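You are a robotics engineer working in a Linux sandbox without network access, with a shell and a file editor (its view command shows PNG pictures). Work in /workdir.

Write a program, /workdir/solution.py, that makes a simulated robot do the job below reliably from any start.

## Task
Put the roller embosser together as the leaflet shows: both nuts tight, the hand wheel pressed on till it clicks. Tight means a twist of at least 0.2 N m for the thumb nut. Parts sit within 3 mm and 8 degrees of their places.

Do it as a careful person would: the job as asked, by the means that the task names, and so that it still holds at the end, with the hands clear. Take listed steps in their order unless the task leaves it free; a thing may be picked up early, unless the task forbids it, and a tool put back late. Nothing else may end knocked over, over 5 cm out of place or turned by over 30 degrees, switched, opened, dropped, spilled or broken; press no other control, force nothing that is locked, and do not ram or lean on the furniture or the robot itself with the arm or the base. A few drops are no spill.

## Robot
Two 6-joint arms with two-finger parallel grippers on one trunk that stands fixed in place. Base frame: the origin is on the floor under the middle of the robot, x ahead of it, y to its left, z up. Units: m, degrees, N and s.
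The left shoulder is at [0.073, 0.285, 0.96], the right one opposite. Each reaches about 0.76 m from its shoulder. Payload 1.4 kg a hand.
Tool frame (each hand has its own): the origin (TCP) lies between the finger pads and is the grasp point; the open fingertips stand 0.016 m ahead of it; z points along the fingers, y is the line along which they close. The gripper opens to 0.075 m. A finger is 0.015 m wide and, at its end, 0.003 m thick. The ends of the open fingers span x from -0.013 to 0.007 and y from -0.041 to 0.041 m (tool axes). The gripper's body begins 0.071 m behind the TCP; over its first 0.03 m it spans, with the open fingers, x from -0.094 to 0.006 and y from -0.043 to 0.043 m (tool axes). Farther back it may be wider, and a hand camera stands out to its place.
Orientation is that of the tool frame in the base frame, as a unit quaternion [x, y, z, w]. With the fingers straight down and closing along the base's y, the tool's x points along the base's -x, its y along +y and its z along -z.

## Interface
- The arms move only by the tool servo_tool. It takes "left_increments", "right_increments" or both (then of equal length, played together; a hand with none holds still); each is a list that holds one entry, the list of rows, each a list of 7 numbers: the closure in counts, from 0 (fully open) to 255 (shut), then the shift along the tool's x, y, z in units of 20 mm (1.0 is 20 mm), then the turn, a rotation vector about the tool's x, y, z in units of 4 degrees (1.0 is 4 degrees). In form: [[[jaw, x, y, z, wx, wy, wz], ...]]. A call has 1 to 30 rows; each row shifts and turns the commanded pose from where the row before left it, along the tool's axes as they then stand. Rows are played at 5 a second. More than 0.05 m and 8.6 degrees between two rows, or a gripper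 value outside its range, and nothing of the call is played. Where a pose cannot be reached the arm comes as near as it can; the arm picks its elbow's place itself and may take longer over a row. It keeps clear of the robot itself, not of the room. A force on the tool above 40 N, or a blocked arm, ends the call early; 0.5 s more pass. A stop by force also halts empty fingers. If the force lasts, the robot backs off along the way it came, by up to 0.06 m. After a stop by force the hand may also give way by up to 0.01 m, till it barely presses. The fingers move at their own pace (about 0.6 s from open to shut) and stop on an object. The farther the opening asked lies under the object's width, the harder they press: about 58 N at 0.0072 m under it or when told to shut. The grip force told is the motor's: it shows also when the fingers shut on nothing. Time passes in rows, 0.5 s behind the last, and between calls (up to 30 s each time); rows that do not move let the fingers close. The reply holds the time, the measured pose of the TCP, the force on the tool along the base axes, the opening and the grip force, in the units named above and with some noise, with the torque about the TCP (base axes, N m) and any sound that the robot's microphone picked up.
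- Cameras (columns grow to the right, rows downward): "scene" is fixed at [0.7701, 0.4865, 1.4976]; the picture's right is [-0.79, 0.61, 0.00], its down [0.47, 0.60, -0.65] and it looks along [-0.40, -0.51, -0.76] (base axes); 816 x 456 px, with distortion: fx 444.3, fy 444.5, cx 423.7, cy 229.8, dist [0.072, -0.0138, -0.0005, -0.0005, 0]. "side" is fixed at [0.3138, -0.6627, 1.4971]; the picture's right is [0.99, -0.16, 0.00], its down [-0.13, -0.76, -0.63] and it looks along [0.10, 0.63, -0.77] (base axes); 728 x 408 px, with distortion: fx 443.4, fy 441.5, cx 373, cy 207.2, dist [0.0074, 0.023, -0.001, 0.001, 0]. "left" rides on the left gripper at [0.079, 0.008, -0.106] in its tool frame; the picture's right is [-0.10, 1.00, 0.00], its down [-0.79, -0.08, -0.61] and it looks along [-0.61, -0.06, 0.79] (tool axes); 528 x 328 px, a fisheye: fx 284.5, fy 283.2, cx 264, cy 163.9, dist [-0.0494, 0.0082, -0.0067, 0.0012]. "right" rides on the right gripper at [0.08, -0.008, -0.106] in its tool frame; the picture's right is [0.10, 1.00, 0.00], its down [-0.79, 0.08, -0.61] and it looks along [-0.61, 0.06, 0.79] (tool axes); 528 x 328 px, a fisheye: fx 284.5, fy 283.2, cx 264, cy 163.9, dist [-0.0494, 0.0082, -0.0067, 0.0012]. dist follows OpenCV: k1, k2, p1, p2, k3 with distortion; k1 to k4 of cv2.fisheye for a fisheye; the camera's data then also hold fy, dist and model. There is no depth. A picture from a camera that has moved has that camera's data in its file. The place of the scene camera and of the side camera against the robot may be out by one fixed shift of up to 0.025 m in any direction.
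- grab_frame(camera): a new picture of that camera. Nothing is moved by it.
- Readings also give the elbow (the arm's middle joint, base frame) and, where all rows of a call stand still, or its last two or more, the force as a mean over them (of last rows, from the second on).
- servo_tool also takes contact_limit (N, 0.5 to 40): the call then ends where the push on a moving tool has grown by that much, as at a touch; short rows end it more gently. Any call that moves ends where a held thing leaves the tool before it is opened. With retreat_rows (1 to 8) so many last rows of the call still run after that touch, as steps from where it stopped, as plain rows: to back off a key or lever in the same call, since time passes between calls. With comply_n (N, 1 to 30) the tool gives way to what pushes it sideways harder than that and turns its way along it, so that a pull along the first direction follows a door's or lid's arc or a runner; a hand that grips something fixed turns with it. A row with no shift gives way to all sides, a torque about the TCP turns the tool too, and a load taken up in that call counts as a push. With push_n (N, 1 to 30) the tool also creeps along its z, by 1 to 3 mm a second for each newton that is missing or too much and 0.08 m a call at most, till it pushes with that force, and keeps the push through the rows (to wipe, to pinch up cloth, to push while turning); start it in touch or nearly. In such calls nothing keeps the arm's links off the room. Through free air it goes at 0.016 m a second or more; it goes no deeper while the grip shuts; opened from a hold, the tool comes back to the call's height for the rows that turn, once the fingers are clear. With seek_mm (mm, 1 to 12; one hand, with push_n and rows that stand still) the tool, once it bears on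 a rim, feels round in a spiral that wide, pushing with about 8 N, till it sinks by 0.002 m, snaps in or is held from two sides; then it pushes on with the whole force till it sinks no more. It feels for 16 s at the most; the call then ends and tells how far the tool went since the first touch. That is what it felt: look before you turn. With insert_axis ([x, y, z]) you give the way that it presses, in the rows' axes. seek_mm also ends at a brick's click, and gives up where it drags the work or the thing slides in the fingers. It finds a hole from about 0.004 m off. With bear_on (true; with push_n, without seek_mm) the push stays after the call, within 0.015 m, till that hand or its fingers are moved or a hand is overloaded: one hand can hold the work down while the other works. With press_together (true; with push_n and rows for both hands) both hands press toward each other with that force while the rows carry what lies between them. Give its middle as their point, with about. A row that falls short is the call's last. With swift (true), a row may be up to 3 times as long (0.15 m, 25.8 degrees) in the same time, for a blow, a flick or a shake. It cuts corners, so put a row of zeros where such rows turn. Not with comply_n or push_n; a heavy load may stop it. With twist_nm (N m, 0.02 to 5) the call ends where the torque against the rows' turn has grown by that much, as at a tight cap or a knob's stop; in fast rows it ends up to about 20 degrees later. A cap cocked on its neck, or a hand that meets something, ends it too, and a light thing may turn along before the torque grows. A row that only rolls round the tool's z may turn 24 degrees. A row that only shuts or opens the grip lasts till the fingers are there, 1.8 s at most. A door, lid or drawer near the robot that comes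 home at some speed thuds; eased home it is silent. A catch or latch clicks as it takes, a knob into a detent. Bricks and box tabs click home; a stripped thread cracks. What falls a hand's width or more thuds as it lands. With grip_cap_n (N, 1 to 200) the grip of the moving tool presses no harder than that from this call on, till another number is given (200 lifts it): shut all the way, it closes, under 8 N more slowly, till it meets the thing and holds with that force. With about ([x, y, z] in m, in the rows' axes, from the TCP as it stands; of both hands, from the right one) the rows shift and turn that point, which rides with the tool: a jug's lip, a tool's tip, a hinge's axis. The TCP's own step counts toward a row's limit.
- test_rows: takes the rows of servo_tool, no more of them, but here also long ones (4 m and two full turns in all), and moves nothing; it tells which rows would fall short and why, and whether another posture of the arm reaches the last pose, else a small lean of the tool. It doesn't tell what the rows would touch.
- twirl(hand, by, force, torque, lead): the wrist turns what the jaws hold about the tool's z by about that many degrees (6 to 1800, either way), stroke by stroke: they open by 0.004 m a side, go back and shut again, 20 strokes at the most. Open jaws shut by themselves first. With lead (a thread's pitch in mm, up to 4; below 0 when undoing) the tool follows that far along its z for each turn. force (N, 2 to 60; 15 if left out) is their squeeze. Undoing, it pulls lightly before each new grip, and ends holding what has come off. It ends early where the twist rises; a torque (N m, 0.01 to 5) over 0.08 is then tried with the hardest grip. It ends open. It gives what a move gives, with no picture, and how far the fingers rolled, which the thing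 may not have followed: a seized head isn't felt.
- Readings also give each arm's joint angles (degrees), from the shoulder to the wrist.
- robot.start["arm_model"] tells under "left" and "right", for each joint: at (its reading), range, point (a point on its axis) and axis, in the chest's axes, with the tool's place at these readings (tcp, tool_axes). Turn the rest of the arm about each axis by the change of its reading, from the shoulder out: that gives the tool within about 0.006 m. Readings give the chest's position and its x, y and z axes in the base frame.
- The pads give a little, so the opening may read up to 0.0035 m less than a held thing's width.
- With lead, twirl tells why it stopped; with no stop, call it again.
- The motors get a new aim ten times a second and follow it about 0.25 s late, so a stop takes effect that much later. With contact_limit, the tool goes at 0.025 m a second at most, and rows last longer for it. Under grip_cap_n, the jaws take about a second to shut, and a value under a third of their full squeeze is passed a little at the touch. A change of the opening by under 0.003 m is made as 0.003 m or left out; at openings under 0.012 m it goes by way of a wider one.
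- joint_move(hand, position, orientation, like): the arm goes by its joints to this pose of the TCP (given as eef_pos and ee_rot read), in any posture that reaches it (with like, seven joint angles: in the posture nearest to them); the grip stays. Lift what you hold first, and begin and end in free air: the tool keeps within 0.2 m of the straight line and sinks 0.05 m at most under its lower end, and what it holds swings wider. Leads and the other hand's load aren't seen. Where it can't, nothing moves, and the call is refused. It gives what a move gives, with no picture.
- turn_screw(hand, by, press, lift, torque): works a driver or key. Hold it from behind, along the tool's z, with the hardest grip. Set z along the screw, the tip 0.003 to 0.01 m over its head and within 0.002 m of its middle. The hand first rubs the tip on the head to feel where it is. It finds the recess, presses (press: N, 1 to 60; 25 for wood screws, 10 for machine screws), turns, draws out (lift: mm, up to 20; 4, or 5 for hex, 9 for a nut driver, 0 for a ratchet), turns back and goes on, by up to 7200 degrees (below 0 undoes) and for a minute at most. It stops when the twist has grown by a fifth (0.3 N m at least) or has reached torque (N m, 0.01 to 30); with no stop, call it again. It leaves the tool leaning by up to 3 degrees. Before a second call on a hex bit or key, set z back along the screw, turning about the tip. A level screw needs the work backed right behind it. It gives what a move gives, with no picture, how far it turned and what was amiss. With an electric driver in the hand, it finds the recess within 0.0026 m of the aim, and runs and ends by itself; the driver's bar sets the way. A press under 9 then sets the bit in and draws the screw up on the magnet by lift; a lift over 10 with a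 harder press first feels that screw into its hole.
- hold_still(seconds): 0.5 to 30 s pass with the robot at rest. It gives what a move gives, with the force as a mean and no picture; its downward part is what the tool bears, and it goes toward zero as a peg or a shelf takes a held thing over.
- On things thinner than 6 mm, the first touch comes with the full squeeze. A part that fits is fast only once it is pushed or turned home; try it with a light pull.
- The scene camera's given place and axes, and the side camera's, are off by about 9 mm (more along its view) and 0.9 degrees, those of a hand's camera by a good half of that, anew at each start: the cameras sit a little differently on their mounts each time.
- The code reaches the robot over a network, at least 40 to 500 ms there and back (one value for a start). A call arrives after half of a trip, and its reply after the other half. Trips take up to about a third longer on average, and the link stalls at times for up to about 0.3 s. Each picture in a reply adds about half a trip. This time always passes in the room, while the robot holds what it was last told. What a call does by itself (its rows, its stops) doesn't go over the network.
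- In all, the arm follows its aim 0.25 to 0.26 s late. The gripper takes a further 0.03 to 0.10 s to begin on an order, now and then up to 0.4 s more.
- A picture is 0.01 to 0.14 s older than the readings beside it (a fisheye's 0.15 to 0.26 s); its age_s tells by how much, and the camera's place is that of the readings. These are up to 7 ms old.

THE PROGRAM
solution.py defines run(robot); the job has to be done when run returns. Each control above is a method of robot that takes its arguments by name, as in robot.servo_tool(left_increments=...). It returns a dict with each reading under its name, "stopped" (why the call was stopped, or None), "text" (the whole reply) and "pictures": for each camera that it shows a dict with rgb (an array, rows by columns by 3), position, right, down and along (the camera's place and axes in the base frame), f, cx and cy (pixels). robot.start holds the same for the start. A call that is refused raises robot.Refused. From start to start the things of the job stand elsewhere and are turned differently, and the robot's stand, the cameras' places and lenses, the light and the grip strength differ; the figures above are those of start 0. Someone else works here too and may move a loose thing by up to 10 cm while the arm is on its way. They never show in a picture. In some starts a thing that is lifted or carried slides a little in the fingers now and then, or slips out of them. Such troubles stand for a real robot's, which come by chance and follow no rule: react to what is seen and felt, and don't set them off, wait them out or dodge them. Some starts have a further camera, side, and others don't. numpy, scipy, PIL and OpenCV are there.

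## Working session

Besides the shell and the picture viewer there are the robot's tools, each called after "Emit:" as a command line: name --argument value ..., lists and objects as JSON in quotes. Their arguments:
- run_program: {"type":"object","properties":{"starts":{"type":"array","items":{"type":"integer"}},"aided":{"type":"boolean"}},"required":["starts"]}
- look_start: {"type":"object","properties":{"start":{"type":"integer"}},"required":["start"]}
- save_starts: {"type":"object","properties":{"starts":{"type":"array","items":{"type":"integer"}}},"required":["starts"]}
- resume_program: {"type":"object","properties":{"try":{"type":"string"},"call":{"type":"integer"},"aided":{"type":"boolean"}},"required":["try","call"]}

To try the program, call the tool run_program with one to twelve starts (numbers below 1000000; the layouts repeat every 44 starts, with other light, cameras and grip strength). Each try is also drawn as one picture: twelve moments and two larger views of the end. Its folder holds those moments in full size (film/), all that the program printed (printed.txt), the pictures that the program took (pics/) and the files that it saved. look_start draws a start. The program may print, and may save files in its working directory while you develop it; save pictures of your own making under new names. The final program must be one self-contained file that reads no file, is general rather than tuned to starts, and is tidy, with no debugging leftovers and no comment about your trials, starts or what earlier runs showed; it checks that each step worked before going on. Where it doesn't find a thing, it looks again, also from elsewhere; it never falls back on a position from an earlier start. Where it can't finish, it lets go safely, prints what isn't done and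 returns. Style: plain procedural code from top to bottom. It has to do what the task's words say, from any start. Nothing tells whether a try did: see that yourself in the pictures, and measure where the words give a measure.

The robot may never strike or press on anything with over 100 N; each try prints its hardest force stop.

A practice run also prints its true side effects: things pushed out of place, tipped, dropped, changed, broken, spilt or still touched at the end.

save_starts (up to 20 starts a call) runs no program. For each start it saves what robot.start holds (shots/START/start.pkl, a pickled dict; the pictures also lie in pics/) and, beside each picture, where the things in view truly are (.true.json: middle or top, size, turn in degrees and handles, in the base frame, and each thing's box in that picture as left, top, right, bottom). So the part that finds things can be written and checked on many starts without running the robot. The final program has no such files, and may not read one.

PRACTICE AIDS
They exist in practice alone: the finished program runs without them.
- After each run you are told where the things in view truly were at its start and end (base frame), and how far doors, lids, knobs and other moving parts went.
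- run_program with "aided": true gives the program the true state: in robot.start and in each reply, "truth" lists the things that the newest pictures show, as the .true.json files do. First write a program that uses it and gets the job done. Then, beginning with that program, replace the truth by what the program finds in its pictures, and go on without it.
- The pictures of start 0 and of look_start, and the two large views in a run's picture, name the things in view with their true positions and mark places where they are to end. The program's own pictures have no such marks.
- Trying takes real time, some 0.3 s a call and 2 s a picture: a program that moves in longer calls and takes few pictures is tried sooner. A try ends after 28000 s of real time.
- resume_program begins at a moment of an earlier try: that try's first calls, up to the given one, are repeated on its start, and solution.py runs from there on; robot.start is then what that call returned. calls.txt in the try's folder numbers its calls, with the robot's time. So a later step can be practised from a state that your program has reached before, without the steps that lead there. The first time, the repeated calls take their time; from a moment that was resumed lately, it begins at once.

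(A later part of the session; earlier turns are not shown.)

```bash
cd /workdir; grep -n "SEAT 11" -A175 runs/040_start652/log.txt | grep -v '   r[0-9]' | cut -c1-200 | head -170
```

```text
245:[290] ==== SEAT 11 thumb nut t=412
246-[290] PLAN nut t=412 cpu 0.4 right cost 24 moves 1 rise 0.0 open 40 w 26 skew 0
247-[293] hover True 0.82 [ 0.33  0.16  0.38  0.    0.01 -0.44] match 0.70 beyond [-0.46 -1.38 -0.13 -0.02  0.15 -0.12]
248-[297] take True w 23.7 [1.33 0.   0.2  0.   0.18 0.  ]
249-[299] look F0.70 [-0.67  2.43  0.14] P0.56/213 slip [-0.51  0.01  0.69 -0.09  0.09 -0.01] at [-6.72  3.3  20.19  0.67  0.62 -0.1 ] true [(array([-7.5,  2. , 19. ]), 1)]
254-[305]   enter 10.4 -> 7.1
255-[305]   slide_down 6.4 -> 7.1
256-[305]   home True [ 0.21 -0.06  7.11]
257-[307] put_in True
258-[309] look F0.53 [ 0.12 -2.11 -0.29]
259-[309] CHECK true [(array([ 0. , -1.1,  6. ]), 0)]
260-[309]   fit True 0.63 c0.59 [ 0.43  0.12  7.15 -0.13  0.36  0.  ]
261-[309]   fit True 0.20 c0.63 [ 0.06  0.08 12.87  0.07 -0.06 -0.  ]
262-[309] SAVED nut309
263-[310]        lag [ 1.04 -0.09 -0.9  -0.18 -0.05  0.12] F [1.3, -0.3, 0.6] T [0.02, 0.03, -0.01] w 0.0312 
264-[311]        lag [ 0.42 -1.8   2.28 -0.39 -0.28 -0.45] F [-5.5, 2.8, -1.4] T [0.0, 0.02, -0.04] w 0.0433 
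265-[312] look F0.62 [-0.18 -0.44  0.01]
266-[313]        lag [ 0.79 -1.1   2.93 -0.31 -0.03 -0.17] F [-4.2, 3.4, -0.3] T [-0.03, 0.02, -0.01] w 0.0433 
267-[314]        lag [ 1.41 -1.57  4.29 -0.26  0.17  0.03] F [0.2, -0.3, 0.8] T [-0.01, 0.04, 0.0] w 0.0433 
268-[315]        lag [-0.   -0.28 -0.86 -0.33  0.19 -0.21] F [0.1, -0.3, 0.1] T [0.03, -0.03, 0.03] w 0.0433 
269-[316]        lag [ 0.81 -1.3  -1.02 -0.24  0.04  0.35] F [-6.4, 4.7, -0.6] T [-0.21, -0.05, 0.07] w 0.0237 
270-[317]        lag [ 2.9   1.52  0.14  0.28 -0.17  0.21] F [-7.0, 6.0, -1.2] T [0.01, -0.08, -0.02] w 0.0427 
271-[318]        lag [-0.28 -2.73 -2.53 -0.52  0.54  0.32] F [-0.2, -0.3, 0.4] T [-0.05, -0.04, 0.08] w 0.0234 
272-[319]        lag [-0.59 -1.95 -0.77  0.15  0.18 -0.44] F [-2.4, 1.9, -1.7] T [-0.08, -0.03, -0.03] w 0.0434 
273-[320]        lag [ 2.02  3.23 -0.36  0.63 -0.12  0.33] F [-1.5, 1.3, 0.8] T [0.01, -0.03, 0.06] w 0.0237 
274-[321]        lag [ 0.77 -1.01  0.1  -0.07  0.05 -0.2 ] F [7.2, -4.6, 0.4] T [0.03, 0.09, -0.03] w 0.0426 
275-[322]        lag [ 0.55  0.84 -1.12  0.4   0.26  0.05] F [-3.3, 3.4, 0.1] T [-0.01, 0.02, 0.09] w 0.0237 
276-[323]        lag [ 0.48 -1.33 -0.06 -0.16 -0.   -0.21] F [7.0, -5.2, -0.2] T [0.05, 0.03, -0.02] w 0.0427 
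277-[324]        lag [ 1.04  1.87 -0.2   0.16  0.27  0.42] F [-1.6, -0.2, -0.1] T [0.06, 0.07, 0.12] w 0.0237 
278-[325]        lag [-0.16 -2.   -0.44  0.1   0.01 -0.3 ] F [3.0, -2.1, -0.8] T [-0.03, 0.04, -0.03] w 0.0426 
279-[326]        lag [ 0.14  0.14 -0.45  0.01  0.31  0.42] F [2.8, -1.5, 0.0] T [-0.04, -0.03, 0.08] w 0.0237 
280-[327]        lag [-0.55 -1.51 -0.7  -0.01  0.21 -0.29] F [-3.4, 2.6, -1.5] T [-0.04, -0.05, -0.03] w 0.0426 
281-[328]        lag [-0.62  0.21 -0.59  0.09  0.36  0.21] F [0.1, -0.8, -1.1] T [0.1, 0.06, 0.06] w 0.0237 
282-[329]        lag [-0.14 -1.08  0.07 -0.07  0.05 -0.2 ] F [7.3, -4.0, 0.9] T [-0.04, 0.06, -0.07] w 0.0426 
283-[330]        lag [-0.41 -0.56 -0.39 -0.11  0.25  0.23] F [4.7, -2.8, 0.9] T [0.04, 0.06, 0.07] w 0.0237 
284-[331]        lag [-0.13 -2.15  0.76 -0.02  0.21 -0.19] F [2.7, -2.9, 0.2] T [0.03, -0.02, -0.08] w 0.0426 
285-[332]        lag [-0.3  -0.3  -1.38  0.09  0.35  0.06] F [-0.4, -0.7, -0.4] T [0.03, 0.07, 0.08] w 0.0237 
286-[333]        lag [-0.12 -1.46  0.08 -0.17  0.26 -0.35] F [-5.8, 3.2, -0.1] T [0.02, -0.03, -0.03] w 0.0426 
287-[334]        lag [ 0.06 -0.52  0.27 -0.06  0.41  0.32] F [6.5, -4.2, 1.8] T [0.07, 0.14, 0.09] w 0.0237 
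288-[335]        lag [ 0.19 -0.83 -1.98 -0.11 -0.12 -0.06] F [6.4, -5.1, 0.6] T [0.05, 0.04, -0.04] w 0.0426 
289-[336]        lag [-1.21 -0.98 -3.16  0.09  0.35  0.06] F [-4.9, 4.0, 0.5] T [-0.06, -0.03, 0.03] w 0.0237 
290-[337]        lag [-0.55 -3.04 -0.21  0.16 -0.09 -0.3 ] F [7.6, -4.8, 1.0] T [-0.02, 0.09, -0.04] w 0.0426 
291-[338]        lag [ 0.09 -0.52 -0.07 -0.18  0.25  1.  ] F [4.2, -3.4, 0.7] T [0.1, 0.14, 0.16] w 0.0237 
292-[339]        lag [ 0.46 -0.96 -1.21 -0.06  0.07 -0.36] F [6.4, -3.4, 0.4] T [0.0, 0.07, -0.01] w 0.0426 
293-[340] STOPPED servo_tool stopped in row 4 (left hand): the torque grew by the amount asked; the commanded pose is now the measured one
294-[340]        lag [-0.  0.  0.  0.  0.  0.] F [0.6, -0.5, 0.7] T [-0.05, -0.15, -0.03] w 0.0237 stopped in row 4 (left hand): the torque grew by the amount asked; the commanded pose is now the meas
295-[341]        lag [ 0.42 -0.68 -2.8  -0.13  0.14 -0.04] F [3.5, -1.5, 0.3] T [-0.06, -0.02, -0.03] w 0.0426 
296-[342]        lag [ 0.52 -1.08 -2.6  -0.27 -0.08 -0.07] F [1.95, -1.4, 0.24] T [0.09, 0.35, -0.08] w 0.0237 
297-[343]        lag [ 0.63 -0.95 -2.6  -0.47  0.06  1.74] F [1.7, -1.4, -0.4] T [0.15, 0.19, 0.18] w 0.0231 
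298-[344]        lag [ 0.37 -1.7  -2.4  -0.29  0.05  2.68] F [-1.3, -0.1, -0.3] T [0.0, 0.04, 0.33] w 0.0231 
299-[345]        lag [ 0.57 -1.43 -2.4  -0.24  0.21  3.2 ] F [-0.4, 0.5, -0.5] T [0.05, 0.04, 0.44] w 0.0231 
300-[346]        lag [ 0.56 -1.05 -2.7  -0.56 -0.06  3.76] F [-1.7, -0.5, 0.6] T [0.3, 0.2, 0.59] w 0.0232 
301-[346]   tighten True
302-[347]        lag [-0.24 -0.05 -1.2  -0.16  0.04  0.48] F [-2.23, 1.09, -0.7] T [-0.02, 0.0, 0.03] w 0.0433 
303-[348]        lag [-0.53  0.09 -2.98  0.15  0.28  0.15] F [1.7, -0.4, 0.1] T [-0.03, -0.03, 0.02] w 0.0433 
304-[348] SCREWED True 6.0 t=540
305-[350] look F0.54 [ 0.19  0.09 -0.01]
306-[350] CHECK true [(array([ 0. , -1.1,  0. ]), 0)]
307-[350]   fit True 0.58 c0.50 [-0.18  0.19  1.33 -0.19  0.15  0.  ]
308-[350]   fit True 0.19 c0.80 [ 0.03 -0.22  9.66  0.11 -0.03  0.  ]
309-[350] SAVED s11
310-[350] ==== SEAT 12 thumb nut t=542
311-[350] PLAN nut t=542 cpu 0.5 right cost 32 moves 1 rise 0.0 open 40 w 26 skew 0
312-[353] hover True 0.95 [ 1.62 -0.68  0.59  1.97 -0.86 -1.09] match 0.85 beyond [-0.78 -1.32 -0.33 -0.15  0.18 -0.09]
313-[359] take True w 24.6 [-0.71  0.    0.2   0.    0.03  0.  ]
314-[361] look F0.72 [-0.21 -0.41 -0.08] P0.57/213 slip [-0.22 -0.11  1.67 -0.03  0.21 -0.01] at [ 2.05 -0.62 21.02  0.03 -0.31  0.05] true [(array([ 1.2,  0.1, 18. ]), 3)]
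322-[370]   enter 10.4 -> 9.6
323-[374] look F0.74 [-1.21  1.15  0.23] P0.63/213 slip [ 0.   -0.06  1.69  0.15  0.32  0.05] at [-0.27 -0.3   8.83  1.15 -0.7  -0.65] true [(array([-0.2, -0.3,  6. ]), 0)]
328-[380]   enter 10.4 -> 10.1
329-[384] look F0.70 [-1.96 -0.9   0.81] P0.64/196 slip [ 0.81 -0.11  2.61  0.33  0.3   0.12] at [-0.47 -0.28 10.32  1.32  0.21 -0.68] true [(array([ 0.5, -0.3,  6. ]), 0)]
334-[390]   enter 10.4 -> 12.2
335-[393] STOPPED servo_tool stopped in row 1 (right hand): the arm was blocked; the commanded pose is now the measured one
336-[393]        lag [-0. -0. -0.  0.  0.  0.] F [-1.7, -8.0, -2.3] T [0.01, -0.07, -0.03] w 0.0228 stopped in row 1 (right hand): the arm was blocked; the commanded pose is now the measured one
337-[394] look F0.72 [-1.4  -2.12  1.68] P0.52/191 slip [ 1.11  0.01  2.38  0.22 -0.03  0.08] at [-0.5  -0.6  10.97  2.6   0.61 -1.69] true [(array([-0.6, -0.7,  6. ]), 0)]
338-[397] look F0.70 [-0.94 -0.43  0.09] P0.65/191 slip [ 1.05 -0.19  3.13  0.08  0.5   0.03] at [-0.4  -0.8  10.48 -0.33  0.86  0.1 ] true [(array([-0.9,  0.7,  6. ]), 0)]
343-[403]   enter 12.2 -> 11.9
344-[407] look F0.69 [-2.59 -0.07  2.07] P0.45/191 slip [ 1.48 -0.16  2.32  0.24 -0.2   0.09] at [-0.52 -0.62 12.82  2.06 -0.08 -2.38] true [(array([-0.6, -0.1,  6. ]), 0)]
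345-[410] look F0.71 [-2.83 -0.59  1.41] P0.46/192 slip [ 1.52 -0.24  2.38  0.24 -0.2   0.08] at [-0.45 -0.63 13.01  1.54 -0.09 -0.64] true [(array([ 0.5, -1.5,  6. ]), 0)]
350-[416]   enter 11.9 -> 13.9
351-[419] STOPPED servo_tool stopped in row 1 (right hand): the arm was blocked; the commanded pose is now the measured one
352-[419]        lag [-0. -0. -0.  0.  0.  0.] F [-0.8, -3.2, -1.9] T [-0.09, -0.01, -0.04] w 0.0225 stopped in row 1 (right hand): the arm was blocked; the commanded pose is now the measured one
353-[420] look F0.71 [-3.72 -1.05  2.08] P0.47/189 slip [ 1.62 -0.2   2.54  0.26 -0.06  0.09] at [-0.47 -0.86 12.18  2.09  0.03 -1.83] true [(array([-0.1, -0.2,  6. ]), 0)]
358-[426]   enter 13.4 -> 13.5
359-[430] look F0.65 [-3.93 -1.77  1.88] P0.46/189 slip [ 1.77 -0.18  2.52  0.34 -0.14  0.12] at [-0.66 -0.84 14.38  2.48  0.11 -1.59] true [(array([0.2, 0.4, 6. ]), 0)]
362-[435] STOPPED servo_tool stopped in row 7 (right hand): the held thing left the tool; the commanded pose is now the measured one
363-[435] SLIP lag [-0.  0.  0.  0.  0.  0.] F [-1.2, -0.9, 0.2] T [0.01, 0.01, -0.03] w 0.0 stopped in row 7 (right hand): the held thing left the tool; the commanded pose is now the measured one
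364-[439] look F0.50 [-1.16 -0.97  0.32]
365-[439] CHECK true [(array([-0.4, -0.3,  6. ]), 0)]
366-[439]   fit True 0.66 c0.54 [-0.4   0.07  7.2   0.05 -0.38  0.  ]
367-[439]   fit False 0.09 c0.81 [ 0.2  -0.26 13.2  -0.02  0.05  0.  ]
368-[439] SAVED nut439
369-[440]        lag [2.84 1.01 3.3  0.03 0.04 0.6 ] F [1.0, 0.0, 0.9] T [0.03, -0.01, 0.01] w 0.04 
370-[441]        lag [ 2.31 -0.99 -0.24 -0.28  0.04  0.41] F [-0.7, 0.7, 0.6] T [-0.02, 0.05, -0.03] w 0.0433 
371-[442] look F0.54 [ 1.09 -0.9   0.32]
372-[443]        lag [ 1.97 -1.14 -0.36 -0.08  0.17  0.45] F [0.1, 0.4, 0.1] T [-0.02, 0.01, -0.03] w 0.0433 
373-[444]        lag [ 1.48 -0.25 -2.09 -0.12  0.19  0.64] F [0.6, 0.1, 0.5] T [-0.02, 0.05, 0.0] w 0.0433 
374-[445]        lag [ 0.95  0.52 -3.23 -0.14  0.23  0.71] F [-0.1, -0.9, -0.3] T [-0.01, 0.01, 0.0] w 0.0433 
375-[446]        lag [ 2.46 -0.53 -2.66 -0.17  0.06  0.77] F [3.2, -2.9, -0.1] T [0.0, 0.27, 0.09] w 0.0237 
376-[447]        lag [ 2.05  0.82 -2.23  0.03  0.2  -0.05] F [-0.2, 0.2, 0.4] T [0.02, 0.03, -0.04] w 0.0426 
377-[448]        lag [ 1.13 -0.16 -2.5  -0.24  0.42  0.87] F [1.1, -1.1, 0.0] T [-0.05, 0.01, 0.08] w 0.0237 
378-[449]        lag [ 2.61  0.23 -2.57 -0.07  0.15  0.2 ] F [-1.8, -0.8, 1.0] T [0.07, 0.09, -0.01] w 0.0426 
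379-[450]        lag [ 1.7   1.33 -2.87  0.23  0.29  0.62] F [4.1, -3.4, -0.1] T [0.07, 0.23, 0.1] w 0.0237 
380-[451]        lag [ 2.93  0.44 -2.44  0.18  0.16  0.36] F [2.4, -1.3, 0.4] T [0.05, 0.04, -0.08] w 0.0427 
381-[452]        lag [ 1.24  0.59 -2.72  0.03  0.18  0.77] F [2.5, -1.7, 0.3] T [0.01, -0.01, 0.09] w 0.0237 
382-[453]        lag [ 1.29  0.65 -3.09  0.12  0.26  0.21] F [1.2, -0.5, -2.0] T [-0.01, -0.02, -0.02] w 0.0427 
383-[454]        lag [ 0.9   1.77 -3.24  0.04  0.84  0.87] F [2.3, -2.8, 0.5] T [0.13, -0.01, 0.06] w 0.0237 
384-[455]        lag [ 1.26 -0.58 -2.11  0.18  0.16  0.05] F [-1.5, 1.6, -0.8] T [-0.02, -0.01, -0.05] w 0.0427 
385-[456]        lag [ 0.43  1.17 -2.28 -0.21  0.83  0.46] F [-4.2, 0.1, 0.1] T [-0.02, -0.19, 0.07] w 0.0237 
386-[457]        lag [ 2.22  0.48 -2.45  0.18  0.16 -0.15] F [-1.8, 1.0, -0.4] T [-0.05, 0.04, -0.05] w 0.0426 
387-[458]        lag [-0.27 -0.84 -2.75 -0.56  0.76  0.45] F [1.0, -2.9, 2.1] T [0.13, 0.05, 0.12] w 0.0237 
388-[459]        lag [ 2.74  1.44 -3.12 -0.03  0.3   0.05] F [2.8, -1.8, -0.3] T [0.01, 0.05, -0.04] w 0.0427 
389-[460]        lag [ 0.28  0.58 -3.74 -0.21  0.83  0.77] F [-3.1, 0.5, 0.6] T [-0.07, -0.21, 0.07] w 0.0237 
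390-[461]        lag [ 2.65 -0.05 -3.12  0.22  0.32  0.21] F [-3.0, 0.5, -0.8] T [-0.04, -0.01, -0.03] w 0.0427 
391-[462]        lag [ 1.11  1.06 -3.36  0.    0.69  0.97] F [3.1, -3.5, -0.4] T [0.04, -0.12, 0.06] w 0.0237 
392-[463]        lag [ 1.72 -0.19 -1.93  0.07  0.36  0.05] F [1.8, -1.1, 1.7] T [0.03, 0.05, -0.05] w 0.0426 
393-[464]        lag [ 0.18  0.16 -1.61 -0.62  0.86  0.76] F [2.1, -2.4, 2.6] T [0.11, 0.09, 0.05] w 0.0237 
394-[465]        lag [ 2.93  0.82 -2.78  0.29 -0.04  0.21] F [3.6, -2.1, -0.1] T [-0.01, 0.08, -0.03] w 0.0426 
395-[466]        lag [-0.79 -1.36 -3.03 -0.62  0.86  0.61] F [0.1, -0.8, 0.2] T [0.04, 0.02, 0.02] w 0.0237 
396-[467]        lag [ 1.95 -0.01 -3.4   0.22  0.32  0.21] F [-3.3, 1.8, -0.2] T [-0.07, -0.05, -0.02] w 0.0426 
397-[468] STOPPED servo_tool stopped in row 20 (left hand): the torque grew by the amount asked; the commanded pose is now the measured one
398-[468]        lag [0. 0. 0. 0. 0. 0.] F [-0.1, 0.4, -0.7] T [0.08, 0.09, -0.01] w 0.0237 stopped in row 20 (left hand): the torque grew by the amount asked; the commanded pose is now the measured o
399-[469]        lag [ 0.26  0.05 -0.34 -0.01  0.05 -0.15] F [3.3, -1.2, -0.9] T [0.01, 0.03, -0.05] w 0.0426 
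400-[470]        lag [ 1.96 -0.85 -0.04 -0.16 -0.16 -0.15] F [-0.74, -0.59, 0.12] T [0.13, 0.03, 0.04] w 0.0232 
401-[471]        lag [ 1.67 -0.78 -0.14 -0.17 -0.03  1.61] F [-1.2, -1.4, 0.0] T [0.3, 0.06, 0.17] w 0.0232 
402-[472]        lag [ 0.98 -1.4  -0.24 -0.19 -0.17  2.69] F [-0.2, -0.8, 0.6] T [0.26, 0.02, 0.3] w 0.0232 
403-[473]        lag [ 0.98 -1.22 -0.24 -0.24  0.06  2.89] F [-0.1, -1.4, -0.4] T [0.19, 0.02, 0.39] w 0.0232 
404-[474]        lag [ 0.68 -1.33 -0.24 -0.25  0.18  3.77] F [-2.1, -1.1, 0.2] T [0.35, 0.12, 0.48] w 0.0232 
405-[474]   tighten True
406-[475]        lag [ 1.18 -0.93  0.16 -0.14 -0.04  0.61] F [-0.23, 0.01, -0.12] T [0.01, 0.0, 0.05] w 0.0433 
407-[476]        lag [ 0.61 -0.09 -1.93  0.    0.26  0.36] F [-0.7, 0.4, -0.7] T [0.01, 0.01, 0.03] w 0.0433 
408-[476] SCREWED True 6.0 t=740
409-[478] look F0.66 [ 0.45  0.29 -0.22]
410-[478] CHECK true [(array([-0.4, -0.3,  0. ]), 0)]
411-[478]   fit True 0.58 c0.46 [ 0.    0.1   1.38 -0.3   0.13  0.  ]
412-[478]   fit False 0.14 c0.66 [ 0.01  0.27 11.8   0.07  0.    0.  ]
413-[478] SAVED s12
414-[478] ==== SEAT 13 feed plate t=742
415-[478] PLAN feed t=742 cpu 1.2 right cost 69 moves 2 rise 0.0 open 17 w 3 skew 0
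416-[481] hover True 0.67 [ 0.43  0.65 -0.56 -0.02  0.18  0.01] match 0.77 beyond [-0.99 -0.97 -0.35 -0.05  0.14 -0.02]
417-[486] take True w 2.0 [-0.55  0.    0.76  0.    0.15  0.  ]
418-[486] SET DOWN
419-[493] PLAN feed t=761 cpu 0.0 left cost 12 moves 1 rise 0.0 open 17 w 3 skew 0
420-[496] hover True 0.78 [-0.51  2.86  0.24  0.   -0.   -0.05] match 0.68 beyond [ 1.23  0.31  0.63  0.17 -0.14 -0.09]
```

```bash
cd /workdir; awk '/^\[361\]/,/^\[395\]/' runs/040_start652/moves.txt | cut -c1-120; awk '/^\[361\]/,/^\[376\]/' runs/040_start652/log.txt | cut -c1-170
```

```text
[361] look F0.72 [-0.21 -0.41 -0.08] P0.57/213 slip [-0.22 -0.11  1.67 -0.03  0.21 -0.01] at [ 2.05 -0.62 21.02  0.03 -0.31  0.05] true [(array([ 1.2,  0.1, 18. ]), 3)]
[364]    r1  -3.5 [ 0.53 -0.73 17.43 -0.1  -0.11  0.05] [1.2, 0.5, -0.1]
[365]    r1  -3.5 [ 0.21 -0.24 12.1  -0.05 -0.01  0.03] [1.5, 4.4, -0.3]
[366]    r1  -3.5 [ 0.59 -0.59 10.06 -0.12 -0.12 -0.06] [0.4, 3.6, -0.5]
[367]    r1  -3.5 [ 0.48 -0.66  9.7  -0.3  -0.24  0.09] [0.4, 5.3, 2.3]
[368]    r1  -3.5 [-0.03 -0.86  9.93 -0.64 -0.13  0.37] [2.5, 10.3, 2.9]
[369]    r8   0.0 [ 0.64 -0.57  9.52 -0.83 -0.18  0.16] [1.0, 4.0, 2.3]
[370]    r8   0.0 [ 0.2  -0.71  9.64 -0.78 -0.15  0.51] [1.4, 6.1, 4.0]
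[370]   enter 10.4 -> 9.6
[374] look F0.74 [-1.21  1.15  0.23] P0.63/213 slip [ 0.   -0.06  1.69  0.15  0.32  0.05] at [-0.27 -0.3   8.83  1.15 -0.7  -0.65] true [(array([-0.2, -0.3,  6. ]), 0)]
[377]    r1  -3.5 [-0.11  0.2  10.    0.3  -0.16  0.24] [7.2, 15.3, -6.3]
[378]    r1  -3.5 [-0.34  0.93  8.59  0.27  0.04  0.57] [2.7, -7.2, -9.3]
[379]    r8   0.0 [-0.13  0.93  9.06 -0.12  0.1   0.27] [3.4, 1.4, -7.7]
[380]    r8   0.0 [ 0.14  1.   10.07 -0.29  0.52  0.6 ] [6.1, 12.3, -5.6]
[380]   enter 10.4 -> 10.1
[384] look F0.70 [-1.96 -0.9   0.81] P0.64/196 slip [ 0.81 -0.11  2.61  0.33  0.3   0.12] at [-0.47 -0.28 10.32  1.32  0.21 -0.68] true [(array([ 0.5, -0.3,  6. ]), 0)]
[387]    r1  -3.5 [-4.91  5.58 10.62  2.82  1.51 -0.11] [0.1, -2.8, -12.6]
[388]    r1  -3.5 [-4.62  5.18 10.31  3.37  2.06 -0.37] [-1.9, -13.7, -14.5]
[389]    r8   0.0 [-3.68  3.72 11.28  3.35  1.98 -0.13] [3.1, 7.7, -8.1]
[390]    r8   0.0 [-3.19  3.09 12.19  3.31  1.89  0.01] [5.7, 15.8, -7.5]
[390]   enter 10.4 -> 12.2
[393] STOPPED servo_tool stopped in row 1 (right hand): the arm was blocked; the commanded pose is now the measured one
[393]        lag [-0. -0. -0.  0.  0.  0.] F [-1.7, -8.0, -2.3] T [0.01, -0.07, -0.03] w 0.0228 stopped in row 1 (right hand): the arm was blocked; the commanded pose is 
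[394] look F0.72 [-1.4  -2.12  1.68] P0.52/191 slip [ 1.11  0.01  2.38  0.22 -0.03  0.08] at [-0.5  -0.6  10.97  2.6   0.61 -1.69] true [(array([-0.6, -0.7,  6. ]), 0)]
[397] look F0.70 [-0.94 -0.43  0.09] P0.65/191 slip [ 1.05 -0.19  3.13  0.08  0.5   0.03] at [-0.4  -0.8  10.48 -0.33  0.86  0.1 ] true [(array([-0.9,  0.7,  6. ]), 0)]
[400]    r1  -3.5 [-0.06  0.86 11.29 -0.1   0.41 -0.12] [5.0, 6.7, -6.0]
[401]    r1  -3.5 [ 0.37  1.62 11.39 -0.22  0.23 -0.08] [5.9, 7.1, -5.3]
[402]    r8   0.0 [ 0.58  2.66 11.59 -0.17 -0.11 -0.41] [4.9, 6.6, -5.7]
[403]    r8   0.0 [ 0.51  5.68 11.87  0.52 -0.11 -0.28] [4.2, 7.7, -4.7]
[403]   enter 12.2 -> 11.9
[407] look F0.69 [-2.59 -0.07  2.07] P0.45/191 slip [ 1.48 -0.16  2.32  0.24 -0.2   0.09] at [-0.52 -0.62 12.82  2.06 -0.08 -2.38] true [(array([-0.6, -0.1,  6. ]), 0)]
[410] look F0.71 [-2.83 -0.59  1.41] P0.46/192 slip [ 1.52 -0.24  2.38  0.24 -0.2   0.08] at [-0.45 -0.63 13.01  1.54 -0.09 -0.64] true [(array([ 0.5, -1.5,  6. ]), 0)]
[413]    r1  -3.5 [-0.99  4.91 12.99  1.19  0.28 -0.04] [2.6, 3.3, -11.5]
[414]    r1  -3.5 [-1.37  4.73 12.78  1.2   0.27 -0.04] [1.2, 1.2, -10.6]
[415]    r8   0.0 [-1.16  4.83 13.07  1.55  0.36  0.25] [-1.0, -2.5, -11.1]
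[416]    r8   0.0 [-1.18  5.22 13.94  1.81  0.33  0.33] [3.7, 11.3, -9.6]
[416]   enter 11.9 -> 13.9
[419] STOPPED servo_tool stopped in row 1 (right hand): the arm was blocked; the commanded pose is now the measured one
[419]        lag [-0. -0. -0.  0.  0.  0.] F [-0.8, -3.2, -1.9] T [-0.09, -0.01, -0.04] w 0.0225 stopped in row 1 (right hand): the arm was blocked; the commanded pose is
[420] look F0.71 [-3.72 -1.05  2.08] P0.47/189 slip [ 1.62 -0.2   2.54  0.26 -0.06  0.09] at [-0.47 -0.86 12.18  2.09  0.03 -1.83] true [(array([-0.1, -0.2,  6. ]), 0)]
[423]    r1  -3.5 [ 0.54 -1.06 13.47  0.39  0.77  0.25] [2.1, 6.1, -1.0]
[424]    r1  -3.5 [ 0.68 -0.99 13.38 -0.02  1.03  0.05] [2.0, 4.9, -0.3]
[425]    r8   0.0 [-0.11 -1.11 13.75 -0.4   0.71 -0.08] [2.5, 9.7, -1.8]
[426]    r8   0.0 [ 0.54 -0.71 13.48 -0.29  0.64 -0.1 ] [2.0, 5.5, -1.3]
[426]   enter 13.4 -> 13.5
[430] look F0.65 [-3.93 -1.77  1.88] P0.46/189 slip [ 1.77 -0.18  2.52  0.34 -0.14  0.12] at [-0.66 -0.84 14.38  2.48  0.11 -1.59] true [(array([0.2, 0.4, 6. ]), 0)]
[433]    r1  -3.5 [-1.21 -0.32 14.91  0.64 -0.27 -1.02] [3.6, 6.6, -8.4]
[434]    r1  -3.5 [-1.53 -0.54 14.3   0.65 -0.28 -1.02] [1.7, 6.3, -6.5]
[435] STOPPED servo_tool stopped in row 7 (right hand): the held thing left the tool; the commanded pose is now the measured one
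[435] SLIP lag [-0.  0.  0.  0.  0.  0.] F [-1.2, -0.9, 0.2] T [0.01, 0.01, -0.03] w 0.0 stopped in row 7 (right hand): the held thing left the tool; the commanded pose i
[439] look F0.50 [-1.16 -0.97  0.32]
[439] CHECK true [(array([-0.4, -0.3,  6. ]), 0)]
[439]   fit True 0.66 c0.54 [-0.4   0.07  7.2   0.05 -0.38  0.  ]
[439]   fit False 0.09 c0.81 [ 0.2  -0.26 13.2  -0.02  0.05  0.  ]
[439] SAVED nut439
[440]        lag [2.84 1.01 3.3  0.03 0.04 0.6 ] F [1.0, 0.0, 0.9] T [0.03, -0.01, 0.01] w 0.04 
[441]        lag [ 2.31 -0.99 -0.24 -0.28  0.04  0.41] F [-0.7, 0.7, 0.6] T [-0.02, 0.05, -0.03] w 0.0433 
[442] look F0.54 [ 1.09 -0.9   0.32]
[443]        lag [ 1.97 -1.14 -0.36 -0.08  0.17  0.45] F [0.1, 0.4, 0.1] T [-0.02, 0.01, -0.03] w 0.0433 
[444]        lag [ 1.48 -0.25 -2.09 -0.12  0.19  0.64] F [0.6, 0.1, 0.5] T [-0.02, 0.05, 0.0] w 0.0433 
[445]        lag [ 0.95  0.52 -3.23 -0.14  0.23  0.71] F [-0.1, -0.9, -0.3] T [-0.01, 0.01, 0.0] w 0.0433 
[446]        lag [ 2.46 -0.53 -2.66 -0.17  0.06  0.77] F [3.2, -2.9, -0.1] T [0.0, 0.27, 0.09] w 0.0237 
[447]        lag [ 2.05  0.82 -2.23  0.03  0.2  -0.05] F [-0.2, 0.2, 0.4] T [0.02, 0.03, -0.04] w 0.0426 
[448]        lag [ 1.13 -0.16 -2.5  -0.24  0.42  0.87] F [1.1, -1.1, 0.0] T [-0.05, 0.01, 0.08] w 0.0237 
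[449]        lag [ 2.61  0.23 -2.57 -0.07  0.15  0.2 ] F [-1.8, -0.8, 1.0] T [0.07, 0.09, -0.01] w 0.0426 
[450]        lag [ 1.7   1.33 -2.87  0.23  0.29  0.62] F [4.1, -3.4, -0.1] T [0.07, 0.23, 0.1] w 0.0237 
[451]        lag [ 2.93  0.44 -2.44  0.18  0.16  0.36] F [2.4, -1.3, 0.4] T [0.05, 0.04, -0.08] w 0.0427 
[452]        lag [ 1.24  0.59 -2.72  0.03  0.18  0.77] F [2.5, -1.7, 0.3] T [0.01, -0.01, 0.09] w 0.0237 
[453]        lag [ 1.29  0.65 -3.09  0.12  0.26  0.21] F [1.2, -0.5, -2.0] T [-0.01, -0.02, -0.02] w 0.0427 
[454]        lag [ 0.9   1.77 -3.24  0.04  0.84  0.87] F [2.3, -2.8, 0.5] T [0.13, -0.01, 0.06] w 0.0237 
[455]        lag [ 1.26 -0.58 -2.11  0.18  0.16  0.05] F [-1.5, 1.6, -0.8] T [-0.02, -0.01, -0.05] w 0.0427 
[456]        lag [ 0.43  1.17 -2.28 -0.21  0.83  0.46] F [-4.2, 0.1, 0.1] T [-0.02, -0.19, 0.07] w 0.0237 
[457]        lag [ 2.22  0.48 -2.45  0.18  0.16 -0.15] F [-1.8, 1.0, -0.4] T [-0.05, 0.04, -0.05] w 0.0426 
[458]        lag [-0.27 -0.84 -2.75 -0.56  0.76  0.45] F [1.0, -2.9, 2.1] T [0.13, 0.05, 0.12] w 0.0237 
[459]        lag [ 2.74  1.44 -3.12 -0.03  0.3   0.05] F [2.8, -1.8, -0.3] T [0.01, 0.05, -0.04] w 0.0427 
[460]        lag [ 0.28  0.58 -3.74 -0.21  0.83  0.77] F [-3.1, 0.5, 0.6] T [-0.07, -0.21, 0.07] w 0.0237 
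[461]        lag [ 2.65 -0.05 -3.12  0.22  0.32  0.21] F [-3.0, 0.5, -0.8] T [-0.04, -0.01, -0.03] w 0.0427 
[462]        lag [ 1.11  1.06 -3.36  0.    0.69  0.97] F [3.1, -3.5, -0.4] T [0.04, -0.12, 0.06] w 0.0237 
[463]        lag [ 1.72 -0.19 -1.93  0.07  0.36  0.05] F [1.8, -1.1, 1.7] T [0.03, 0.05, -0.05] w 0.0426 
[464]        lag [ 0.18  0.16 -1.61 -0.62  0.86  0.76] F [2.1, -2.4, 2.6] T [0.11, 0.09, 0.05] w 0.0237 
[465]        lag [ 2.93  0.82 -2.78  0.29 -0.04  0.21] F [3.6, -2.1, -0.1] T [-0.01, 0.08, -0.03] w 0.0426 
[466]        lag [-0.79 -1.36 -3.03 -0.62  0.86  0.61] F [0.1, -0.8, 0.2] T [0.04, 0.02, 0.02] w 0.0237 
[467]        lag [ 1.95 -0.01 -3.4   0.22  0.32  0.21] F [-3.3, 1.8, -0.2] T [-0.07, -0.05, -0.02] w 0.0426 
[468] STOPPED servo_tool stopped in row 20 (left hand): the torque grew by the amount asked; the commanded pose is now the measured one
[468]        lag [0. 0. 0. 0. 0. 0.] F [-0.1, 0.4, -0.7] T [0.08, 0.09, -0.01] w 0.0237 stopped in row 20 (left hand): the torque grew by the amount asked; the commanded 
[469]        lag [ 0.26  0.05 -0.34 -0.01  0.05 -0.15] F [3.3, -1.2, -0.9] T [0.01, 0.03, -0.05] w 0.0426 
[470]        lag [ 1.96 -0.85 -0.04 -0.16 -0.16 -0.15] F [-0.74, -0.59, 0.12] T [0.13, 0.03, 0.04] w 0.0232 
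[471]        lag [ 1.67 -0.78 -0.14 -0.17 -0.03  1.61] F [-1.2, -1.4, 0.0] T [0.3, 0.06, 0.17] w 0.0232 
[472]        lag [ 0.98 -1.4  -0.24 -0.19 -0.17  2.69] F [-0.2, -0.8, 0.6] T [0.26, 0.02, 0.3] w 0.0232 
[473]        lag [ 0.98 -1.22 -0.24 -0.24  0.06  2.89] F [-0.1, -1.4, -0.4] T [0.19, 0.02, 0.39] w 0.0232 
[474]        lag [ 0.68 -1.33 -0.24 -0.25  0.18  3.77] F [-2.1, -1.1, 0.2] T [0.35, 0.12, 0.48] w 0.0232 
[474]   tighten True
[475]        lag [ 1.18 -0.93  0.16 -0.14 -0.04  0.61] F [-0.23, 0.01, -0.12] T [0.01, 0.0, 0.05] w 0.0433 
[476]        lag [ 0.61 -0.09 -1.93  0.    0.26  0.36] F [-0.7, 0.4, -0.7] T [0.01, 0.01, 0.03] w 0.0433 
[476] SCREWED True 6.0 t=740
[478] look F0.66 [ 0.45  0.29 -0.22]
[478] CHECK true [(array([-0.4, -0.3,  0. ]), 0)]
[478]   fit True 0.58 c0.46 [ 0.    0.1   1.38 -0.3   0.13  0.  ]
[478]   fit False 0.14 c0.66 [ 0.01  0.27 11.8   0.07  0.    0.  ]
[478] SAVED s12
[478] ==== SEAT 13 feed plate t=742
[478] PLAN feed t=742 cpu 1.2 right cost 69 moves 2 rise 0.0 open 17 w 3 skew 0
[481] hover True 0.67 [ 0.43  0.65 -0.56 -0.02  0.18  0.01] match 0.77 beyond [-0.99 -0.97 -0.35 -0.05  0.14 -0.02]
[486] take True w 2.0 [-0.55  0.    0.76  0.    0.15  0.  ]
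[486] SET DOWN
[493] PLAN feed t=761 cpu 0.0 left cost 12 moves 1 rise 0.0 open 17 w 3 skew 0
[496] hover True 0.78 [-0.51  2.86  0.24  0.   -0.   -0.05] match 0.68 beyond [ 1.23  0.31  0.63  0.17 -0.14 -0.09]
[503] take True w 2.0 [1.11 0.   3.41 0.   0.09 0.  ]
[505] look F0.64 [ 0.35  0.62 -0.01] P0.65/1189 slip [-1.72 -0.18  0.14  0.12 -0.48  0.07] at [  1.23 -17.45  26.38  -0.89  -0.18  -0.39] true [(array([  1.5, -17.1,  26.
[508] look F0.68 [ 0.09 -0.4  -0.03] P0.70/1185 slip [-1.76 -0.24  0.05 -0.02 -0.12  0.03] at [ 0.81 -0.56 17.11  0.43  2.71  0.2 ] true [(array([ 1.1, -0.9, 17.5]), 3)]
[510]    r1  -3.5 [-1.35 -2.34 16.02 -0.17  0.66  0.29] [0.6, -1.0, 0.5]
[511]    r1  -3.5 [-0.58  0.24 12.9  -0.17  0.66  0.19] [-0.2, 0.5, 0.0]
[512]    r1  -3.5 [-0.08  0.03  9.1  -0.17  0.66  0.19] [-3.2, 0.2, 0.7]
[513]    r1  -3.5 [-0.85  0.01  7.09 -0.17  0.65  0.19] [-0.1, -0.6, 0.9]
[514]    r1  -3.5 [-0.71 -0.05  2.69 -0.28  0.69  0.19] [-0.6, 0.7, 1.0]
[514]   enter 8.5 -> 2.7
[515]   swung [-1.17 -0.39 -1.35  0.15 -0.89 -0.02]
[515]   slide_down 0.0 -> -1.3
[515]   home True [-1.17 -0.39 -1.35]
[517] put_in True
[519] look F0.58 [-0.47 -0.71  0.23]
[519] CHECK true [(array([ 0.3, -0.2, -0.5]), 0)]
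[519]   fit True 0.60 c0.94 [0.26 0.15 0.27 1.05 0.3  0.06]
[519]   fit True 0.46 c0.89 [ 0.14 -0.43  3.47 -0.2   3.88  0.56]
[519] SAVED s13
[519] ==== SEAT 14 hand wheel t=796
[519] PLAN wheel t=796 cpu 10.6 None
[519] FORGET wheel [439.82 -47.11 774.08]
[519] SEARCH wheel [ 0.44 -0.05  0.75] t=796
[519] SAVED search519
[524] SEARCHED wheel 0 t=816 [(array([441., -48., 774.]), 0)] true [(array([439., -50., 773.]), 90)]
[524] PLAN wheel t=816 cpu 10.2 None
[524] MAKE ROOM
[524] SAVED room524
[524] PLAN wheel t=816 cpu 10.2 None
[524] FORGET wheel [440.77 -48.   773.9 ]
[524] SEARCH wheel [ 0.44 -0.05  0.75] t=816
[524] SAVED search524
[528] SEARCHED wheel 0 t=840 [(array([441., -48., 774.]), 0)] true [(array([439., -50., 773.]), 90)]
[528] PLAN wheel t=840 cpu 10.3 None
[528] MAKE ROOM
[528] SAVED room528
[528] PLAN wheel t=840 cpu 10.0 None
[528] FORGET wheel [441.01 -47.84 773.84]
[528] SEARCH wheel [ 0.44 -0.05  0.75] t=840
[528] SAVED search528
[532] SEARCHED wheel 0 t=865 [(array([441., -48., 774.]), 0)] true [(array([439., -50., 773.]), 90)]
[533] END t=868 cpu 101
```

```bash
cd /workdir; grep -h -B0 -A0 "enter 10.4" runs/0{34,35,36,39,40}_start*/log.txt | awk '{print $NF}' | sort -n | tr '\n' ' '; echo; for d in runs/0{34,35,36,39,40}_start*; do awk '/SEAT 11/,/SEAT 13/' $d/log.txt | grep -E "look F.* P|enter" | sed -E 's/look F.*P([0-9.]+).* slip (\[[^]]*\]) at \[ *([^ ]+) +([^ ]+) +([^ ]+).*true \[\(array\((\[[^]]*\]).*/P\1 at \3 \4 \5 true \6/' | cut -c1-80 | tr '\n' '|' | cut -c1-420; echo " <- $d"; done
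```

```text
-- -- -- -- -- -- -- -- -- -- -- -- -- -- -- -- -- -- -- -- -- -- -- -- -- -- -- -- -- -- -- -- -- -- -- -- -- -- -- -- -- -- -- -- -- -- -- -- -- -- -- -- -- -- -- -- -- -- -- -- -- -- -- -- -- -- -- -- -- -- -- -- -- -- -- 6.5 6.6 6.7 6.8 6.8 6.9 6.9 6.9 7.0 7.1 7.1 7.1 7.1 7.1 7.1 7.2 7.2 7.2 7.2 7.3 7.3 7.3 7.3 7.4 7.4 7.4 7.5 7.6 7.6 7.6 7.6 7.6 7.6 7.6 7.6 7.7 7.7 7.7 7.7 7.7 7.7 7.8 7.8 7.8 7.9 8.0 8.0 8.0 8.0 8.1 8.1 8.1 8.1 8.1 8.2 8.3 8.3 8.3 8.3 8.3 8.3 8.5 8.9 9.0 9.2 9.3 9.6 9.6 10.1 11.5 12.2 12.5 12.7 12.9 13.2 13.7 
[323] P0.54 at 0.45 6.07 26.25 true [ 0.3,  6.1, 25. ]|[328]   enter 10.4 -> 7.3|[484] P0.44 at 0.76 1.14 22.19 true [ 0.7,  1.9, 21. ]|[489]   enter 10.4 -> 7.1|
 <- runs/034_start13
[298] P0.55 at -1.61 -0.88 23.74 true [-1.1, -1.4, 22. ]|[304]   enter 10.4 -> 7.3|[359] P0.43 at -0.93 0.91 25.6 true [ 0.1, -0.3, 22. ]|[366]   enter 10.4 -> 12.7|[368] P0.42 at 0.29 4.18 18.37 true [ 1.7,  2.3, 16. ]|[373]   enter 12.7 -> 10.0|
 <- runs/034_start17
[336] P0.85 at -2.99 1. 25.04 true [-3.2,  0.3, 24. ]|[341]   enter 10.4 -> 7.9|[401] P0.65 at -0.96 -1.1 25.2 true [-0.6, -0.7, 24. ]|[406]   enter 10.4 -> 7.1|
 <- runs/034_start23
[289] P0.43 at 0.28 -0.14 22.72 true [-0.3, -1.9, 24. ]|[294]   enter 10.4 -> 6.8|[357] P0.49 at 0.2 1.12 24.12 true [ 0.3,  1.9, 23. ]|[362]   enter 10.4 -> 7.5|
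 <- runs/034_start43
[355] P0.80 at -3.63 2.22 20.94 true [-3.5,  3.1, 19. ]|[360]   enter 10.4 -> 7.1|[437] P0.55 at 1.74 3.96 22.75 true [ 2. ,  2.7, 21. ]|[444]   enter 10.4 -> 9.0|[446] P0.44 at -0.86 0.9 12.44 true [-0.2, -0.7,  9. ]|[455]   enter 10.4 -> 9.3|[460]   enter 10.4 -> 9.6|[467]   enter 10.4 -> 13.7|[469] P0.56 at -0.63 3.42 24.89 true [-0.2,  2.9, 23. ]|[476]   enter 13.4 -> 12.8|[478] P0.54 at -3.29 5.68 15.18 true [-2
 <- runs/035_start1
[312] P0.53 at -2.3 0.95 23.44 true [-2.9,  1.1, 22. ]|[318]   enter 10.4 -> 7.3|[372] P0.45 at -0.33 6.39 18.43 true [-0.3,  6. , 17. ]|[378]   enter 10.4 -> 7.3|
 <- runs/035_start13
[326] P0.54 at -2.13 1.07 25.48 true [-2. ,  0.5, 24. ]|[332]   enter 10.4 -> 7.8|[409] P0.55 at -1.64 0.8 22.03 true [-1.2,  0.7, 20. ]|[415]   enter 10.4 -> 7.4|
 <- runs/035_start3
[410] P0.88 at 0.9 3.59 32.54 true [ 0.4,  2.5, 31. ]|[413] P0.83 at -1.8 0.82 14.9 true [-3.1, -1.2, 13. ]|[421]   enter 10.4 -> 12.5|[423] P0.85 at 2.64 4.42 18.76 true [ 1.8,  2.9, 18. ]|[432]   enter 12.5 -> 11.7|[439]   enter 11.7 -> 11.3|[443]   enter 11.3 -> 7.4|[506] P0.85 at -1.63 3.99 25.35 true [-2.7,  4. , 24. ]|[509] P0.75 at 0.04 0. 15.12 true [-0.9, -0.7, 15. ]|[515]   enter 10.4 -> 7.1|
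 <- runs/035_start39
[392] P0.66 at 0.96 3.38 27.22 true [ 1.2,  3.6, 26. ]|[400]   enter 10.4 -> 7.2|[453] P0.52 at -0.48 0.99 25.18 true [ 0.6,  0. , 24. ]|[460]   enter 10.4 -> 11.5|[462] P0.53 at -1.09 1.04 17.07 true [-0.3,  0.4, 16. ]|[466]   enter 11.5 -> 7.4|
 <- runs/036_start104
[543] P0.59 at -0.87 -0.49 24.99 true [-0.6, -0.1, 24. ]|[549]   enter 10.4 -> 6.9|
 <- runs/036_start152
 <- runs/036_start176
 <- runs/036_start248
 <- runs/036_start270
[363] P0.80 at -1.07 3.1 25.43 true [-1. ,  3.6, 24. ]|[368]   enter 10.4 -> 8.2|[439] P0.92 at -1.26 1.81 22.22 true [-1.2,  2.1, 18. ]|[447]   enter 10.4 -> 8.9|[449] P0.87 at -0.23 -0.25 9.41 true [0. , 0.2, 6. ]|[459]   enter 10.4 -> 8.5|[464]   enter 10.4 -> 12.9|[472]   enter 12.9 -> 12.8|[474] P0.89 at -0.37 5.84 15.73 true [-0.4,  5.2, 13. ]|[480]   enter 12.8 -> 8.8|
 <- runs/036_start322
[373] P0.48 at -1.17 3.01 21.63 true [-0.8,  1.6, 21. ]|[377]   enter 10.4 -> 8.1|[431] P0.84 at -7.19 -0.98 23.11 true [-6.5, -1.2, 23. ]|[434] P0.79 at 0.41 1.21 17.04 true [ 0.8,  1.5, 17. ]|[442]   enter 10.4 -> 6.7|
 <- runs/036_start374
[353] P0.39 at 2.97 -0.44 24.12 true [ 2.3, -0.8, 24. ]|[358]   enter 10.4 -> 6.6|[415] P0.37 at 2.22 1.26 20.53 true [ 3.1,  0.7, 18. ]|[420]   enter 10.4 -> 8.3|
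 <- runs/036_start420
 <- runs/036_start469
[343] P0.40 at 0.02 1.88 21.85 true [ 0.1,  1.1, 21. ]|[347]   enter 10.4 -> 7.1|[413] P0.35 at -1.7 1.09 21.73 true [-2.3,  2.1, 21. ]|[420]   enter 10.4 -> 6.5|
 <- runs/036_start517
[345] P0.44 at -1.3 -0.94 28.32 true [-2.7, -1. , 27. ]|[349]   enter 10.4 -> 8.0|[429] P0.63 at -0.3 -0.02 27.19 true [-0.2, -0.7, 26. ]|[433]   enter 10.4 -> 8.0|
 <- runs/036_start569
[382] P0.66 at -0.41 3.64 25.29 true [ 0.7,  3.9, 24. ]|[387]   enter 10.4 -> 7.6|[443] P0.38 at 1.86 0.91 26.31 true [ 2.3,  1.3, 26. ]|[449]   enter 10.4 -> 7.2|
 <- runs/036_start86
[499] P0.63 at -3.24 1.48 22.39 true [-4. ,  2.3, 21. ]|[504]   enter 10.4 -> 7.7|[594] P0.74 at -2.23 2.53 17.97 true [-2.1,  1.8, 16. ]|[599]   enter 10.4 -> 8.1|
 <- runs/039_start576
[377] P0.68 at -2.57 2.45 23.75 true [-3.3,  1.7, 23. ]|[382]   enter 10.4 -> 6.9|[442] P0.48 at -1.18 2.4 24.18 true [-1.3,  2.5, 23. ]|[447]   enter 10.4 -> 8.3|
 <- runs/039_start581
[436] P0.79 at -4.17 1.56 23.5 true [-4. ,  2.3, 22. ]|[442]   enter 10.4 -> 8.1|[506] P0.62 at -4.12 5.68 17.99 true [-2.7, -2.6, 21. ]|[515]   enter 10.4 -> 9.2|[519] P0.58 at 1.99 -5.41 22.63 true [ 2.3, -5.9, 21. ]|[527]   enter 10.4 -> 8.1|
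 <- runs/039_start582
[385] P0.49 at -0.29 1.27 29.09 true [-0.7,  0.8, 28. ]|[390]   enter 10.4 -> 7.6|[472] P0.41 at -1.34 2.17 23.53 true [-2.4,  2.6, 22. ]|[476]   enter 10.4 -> 8.1|
 <- runs/039_start583
[367] P0.80 at -0.47 2.49 19.12 true [-0.7,  2.3, 18. ]|[372]   enter 10.4 -> 7.7|[457] P0.72 at -2.93 2.95 18.51 true [-2.8,  3.2, 16. ]|[463]   enter 10.4 -> 13.2|[466] P0.79 at 1.63 -0.09 28.75 true [ 1.4,  0.5, 25. ]|[472]   enter 13.2 -> 9.9|
 <- runs/039_start584
 <- runs/039_start587
 <- runs/039_start590
 <- runs/039_start591
[385] P0.47 at 1.94 -0.17 21.69 true [ 1.8,  1.5, 20. ]|[390]   enter 10.4 -> 7.6|[456] P0.78 at 3.49 0.21 25.21 true [ 4.6, -0.7, 23. ]|[461]   enter 10.4 -> 8.3|
 <- runs/039_start593
[456] P0.58 at 1.02 -0.51 25.59 true [ 1.4, -0.1, 25. ]|[460]   enter 10.4 -> 7.4|[526] P0.43 at 0.56 -0.09 26.67 true [ 2.3, -0.7, 25. ]|[531]   enter 10.4 -> 7.7|
 <- runs/039_start597
 <- runs/039_start598
[565] P0.41 at -2.13 -2.56 27.83 true [-1.6, -2.8, 28. ]|[569]   enter 10.4 -> 7.6|
 <- runs/039_start599
[346] P0.44 at -1.76 5.12 21.13 true [-1.8,  5.6, 19. ]|[352]   enter 10.4 -> 7.7|[454] P0.77 at -1.9 1.65 19.44 true [-1.3,  1.3, 18. ]|[459]   enter 10.4 -> 7.8|
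 <- runs/040_start621
[364] P0.71 at 1.5 1.61 26. true [ 1.1,  1.5, 25. ]|[368]   enter 10.4 -> 7.6|[427] P0.22 at 0.17 -0.53 23.77 true [-0.5, -0.3, 23. ]|[432]   enter 10.4 -> 7.8|
 <- runs/040_start623
[341] P0.54 at -0.7 0.27 25.25 true [ 0.2,  0.3, 24. ]|[348]   enter 10.4 -> 7.0|[400] P0.47 at -0.18 -0.7 26.49 true [-0.1, -1.2, 24. ]|[405]   enter 10.4 -> 7.7|
 <- runs/040_start624
[344] P0.51 at -1.77 3.66 21.68 true [-1.8,  4.2, 21. ]|[348]   enter 10.4 -> 7.7|[403] P0.38 at 0.17 0.35 27.67 true [ 0.8, -0.4, 27. ]|[407]   enter 10.4 -> 6.8|
 <- runs/040_start646
[347] P0.44 at -2.64 3.22 20.8 true [-2.9,  3.9, 19. ]|[351]   enter 10.4 -> 8.0|[429] P0.50 at 1.15 -0.83 24.01 true [ 1.4,  0.5, 23. ]|[435]   enter 10.4 -> 7.2|
 <- runs/040_start647
[379] P0.58 at -1.54 1.8 22.04 true [-1.8,  2. , 20. ]|[385]   enter 10.4 -> 8.0|[446] P0.73 at 0.44 1.73 22.62 true [ 1.5,  1.8, 20. ]|[451]   enter 10.4 -> 8.3|
 <- runs/040_start648
 <- runs/040_start650
[367] P0.53 at -5.88 0.4 19.04 true [-6.2,  1.1, 17. ]|[373]   enter 10.4 -> 8.3|[428] P0.58 at 0.02 0.43 26.56 true [ 0.3, -1.2, 24. ]|[432]   enter 10.4 -> 8.3|
 <- runs/040_start651
[299] P0.56 at -6.72 3.3 20.19 true [-7.5,  2. , 19. ]|[305]   enter 10.4 -> 7.1|[361] P0.57 at 2.05 -0.62 21.02 true [ 1.2,  0.1, 18. ]|[370]   enter 10.4 -> 9.6|[374] P0.63 at -0.27 -0.3 8.83 true [-0.2, -0.3,  6. ]|[380]   enter 10.4 -> 10.1|[384] P0.64 at -0.47 -0.28 10.32 true [ 0.5, -0.3,  6. ]|[390]   enter 10.4 -> 12.2|[394] P0.52 at -0.5 -0.6 10.97 true [-0.6, -0.7,  6. ]|[397] P0.65 at -0.4 -0.8 10.48 true 
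 <- runs/040_start652
[337] P0.76 at -2.62 2.28 20. true [-2.9,  2.5, 19. ]|[342]   enter 10.4 -> 6.9|[415] P0.68 at 0.62 0.69 19.43 true [-0.3,  1.6, 17. ]|[420]   enter 10.4 -> 7.6|
 <- runs/040_start653
[331] P0.64 at -0.93 -0.04 27.28 true [-0.9, -0.6, 26. ]|[334]   enter 10.4 -> 7.6|[387] P0.51 at 0.17 2.02 23.44 true [-0.6,  1.1, 22. ]|[393]   enter 10.4 -> 7.6|
 <- runs/040_start654
[350] P0.46 at -4.7 -0.4 26.67 true [-4.9,  0.4, 25. ]|[354]   enter 10.4 -> 7.4|[410] P0.68 at -0.96 -1.71 26.14 true [-0.8, -1.5, 25. ]|[414]   enter 10.4 -> 7.2|
 <- runs/040_start656
```

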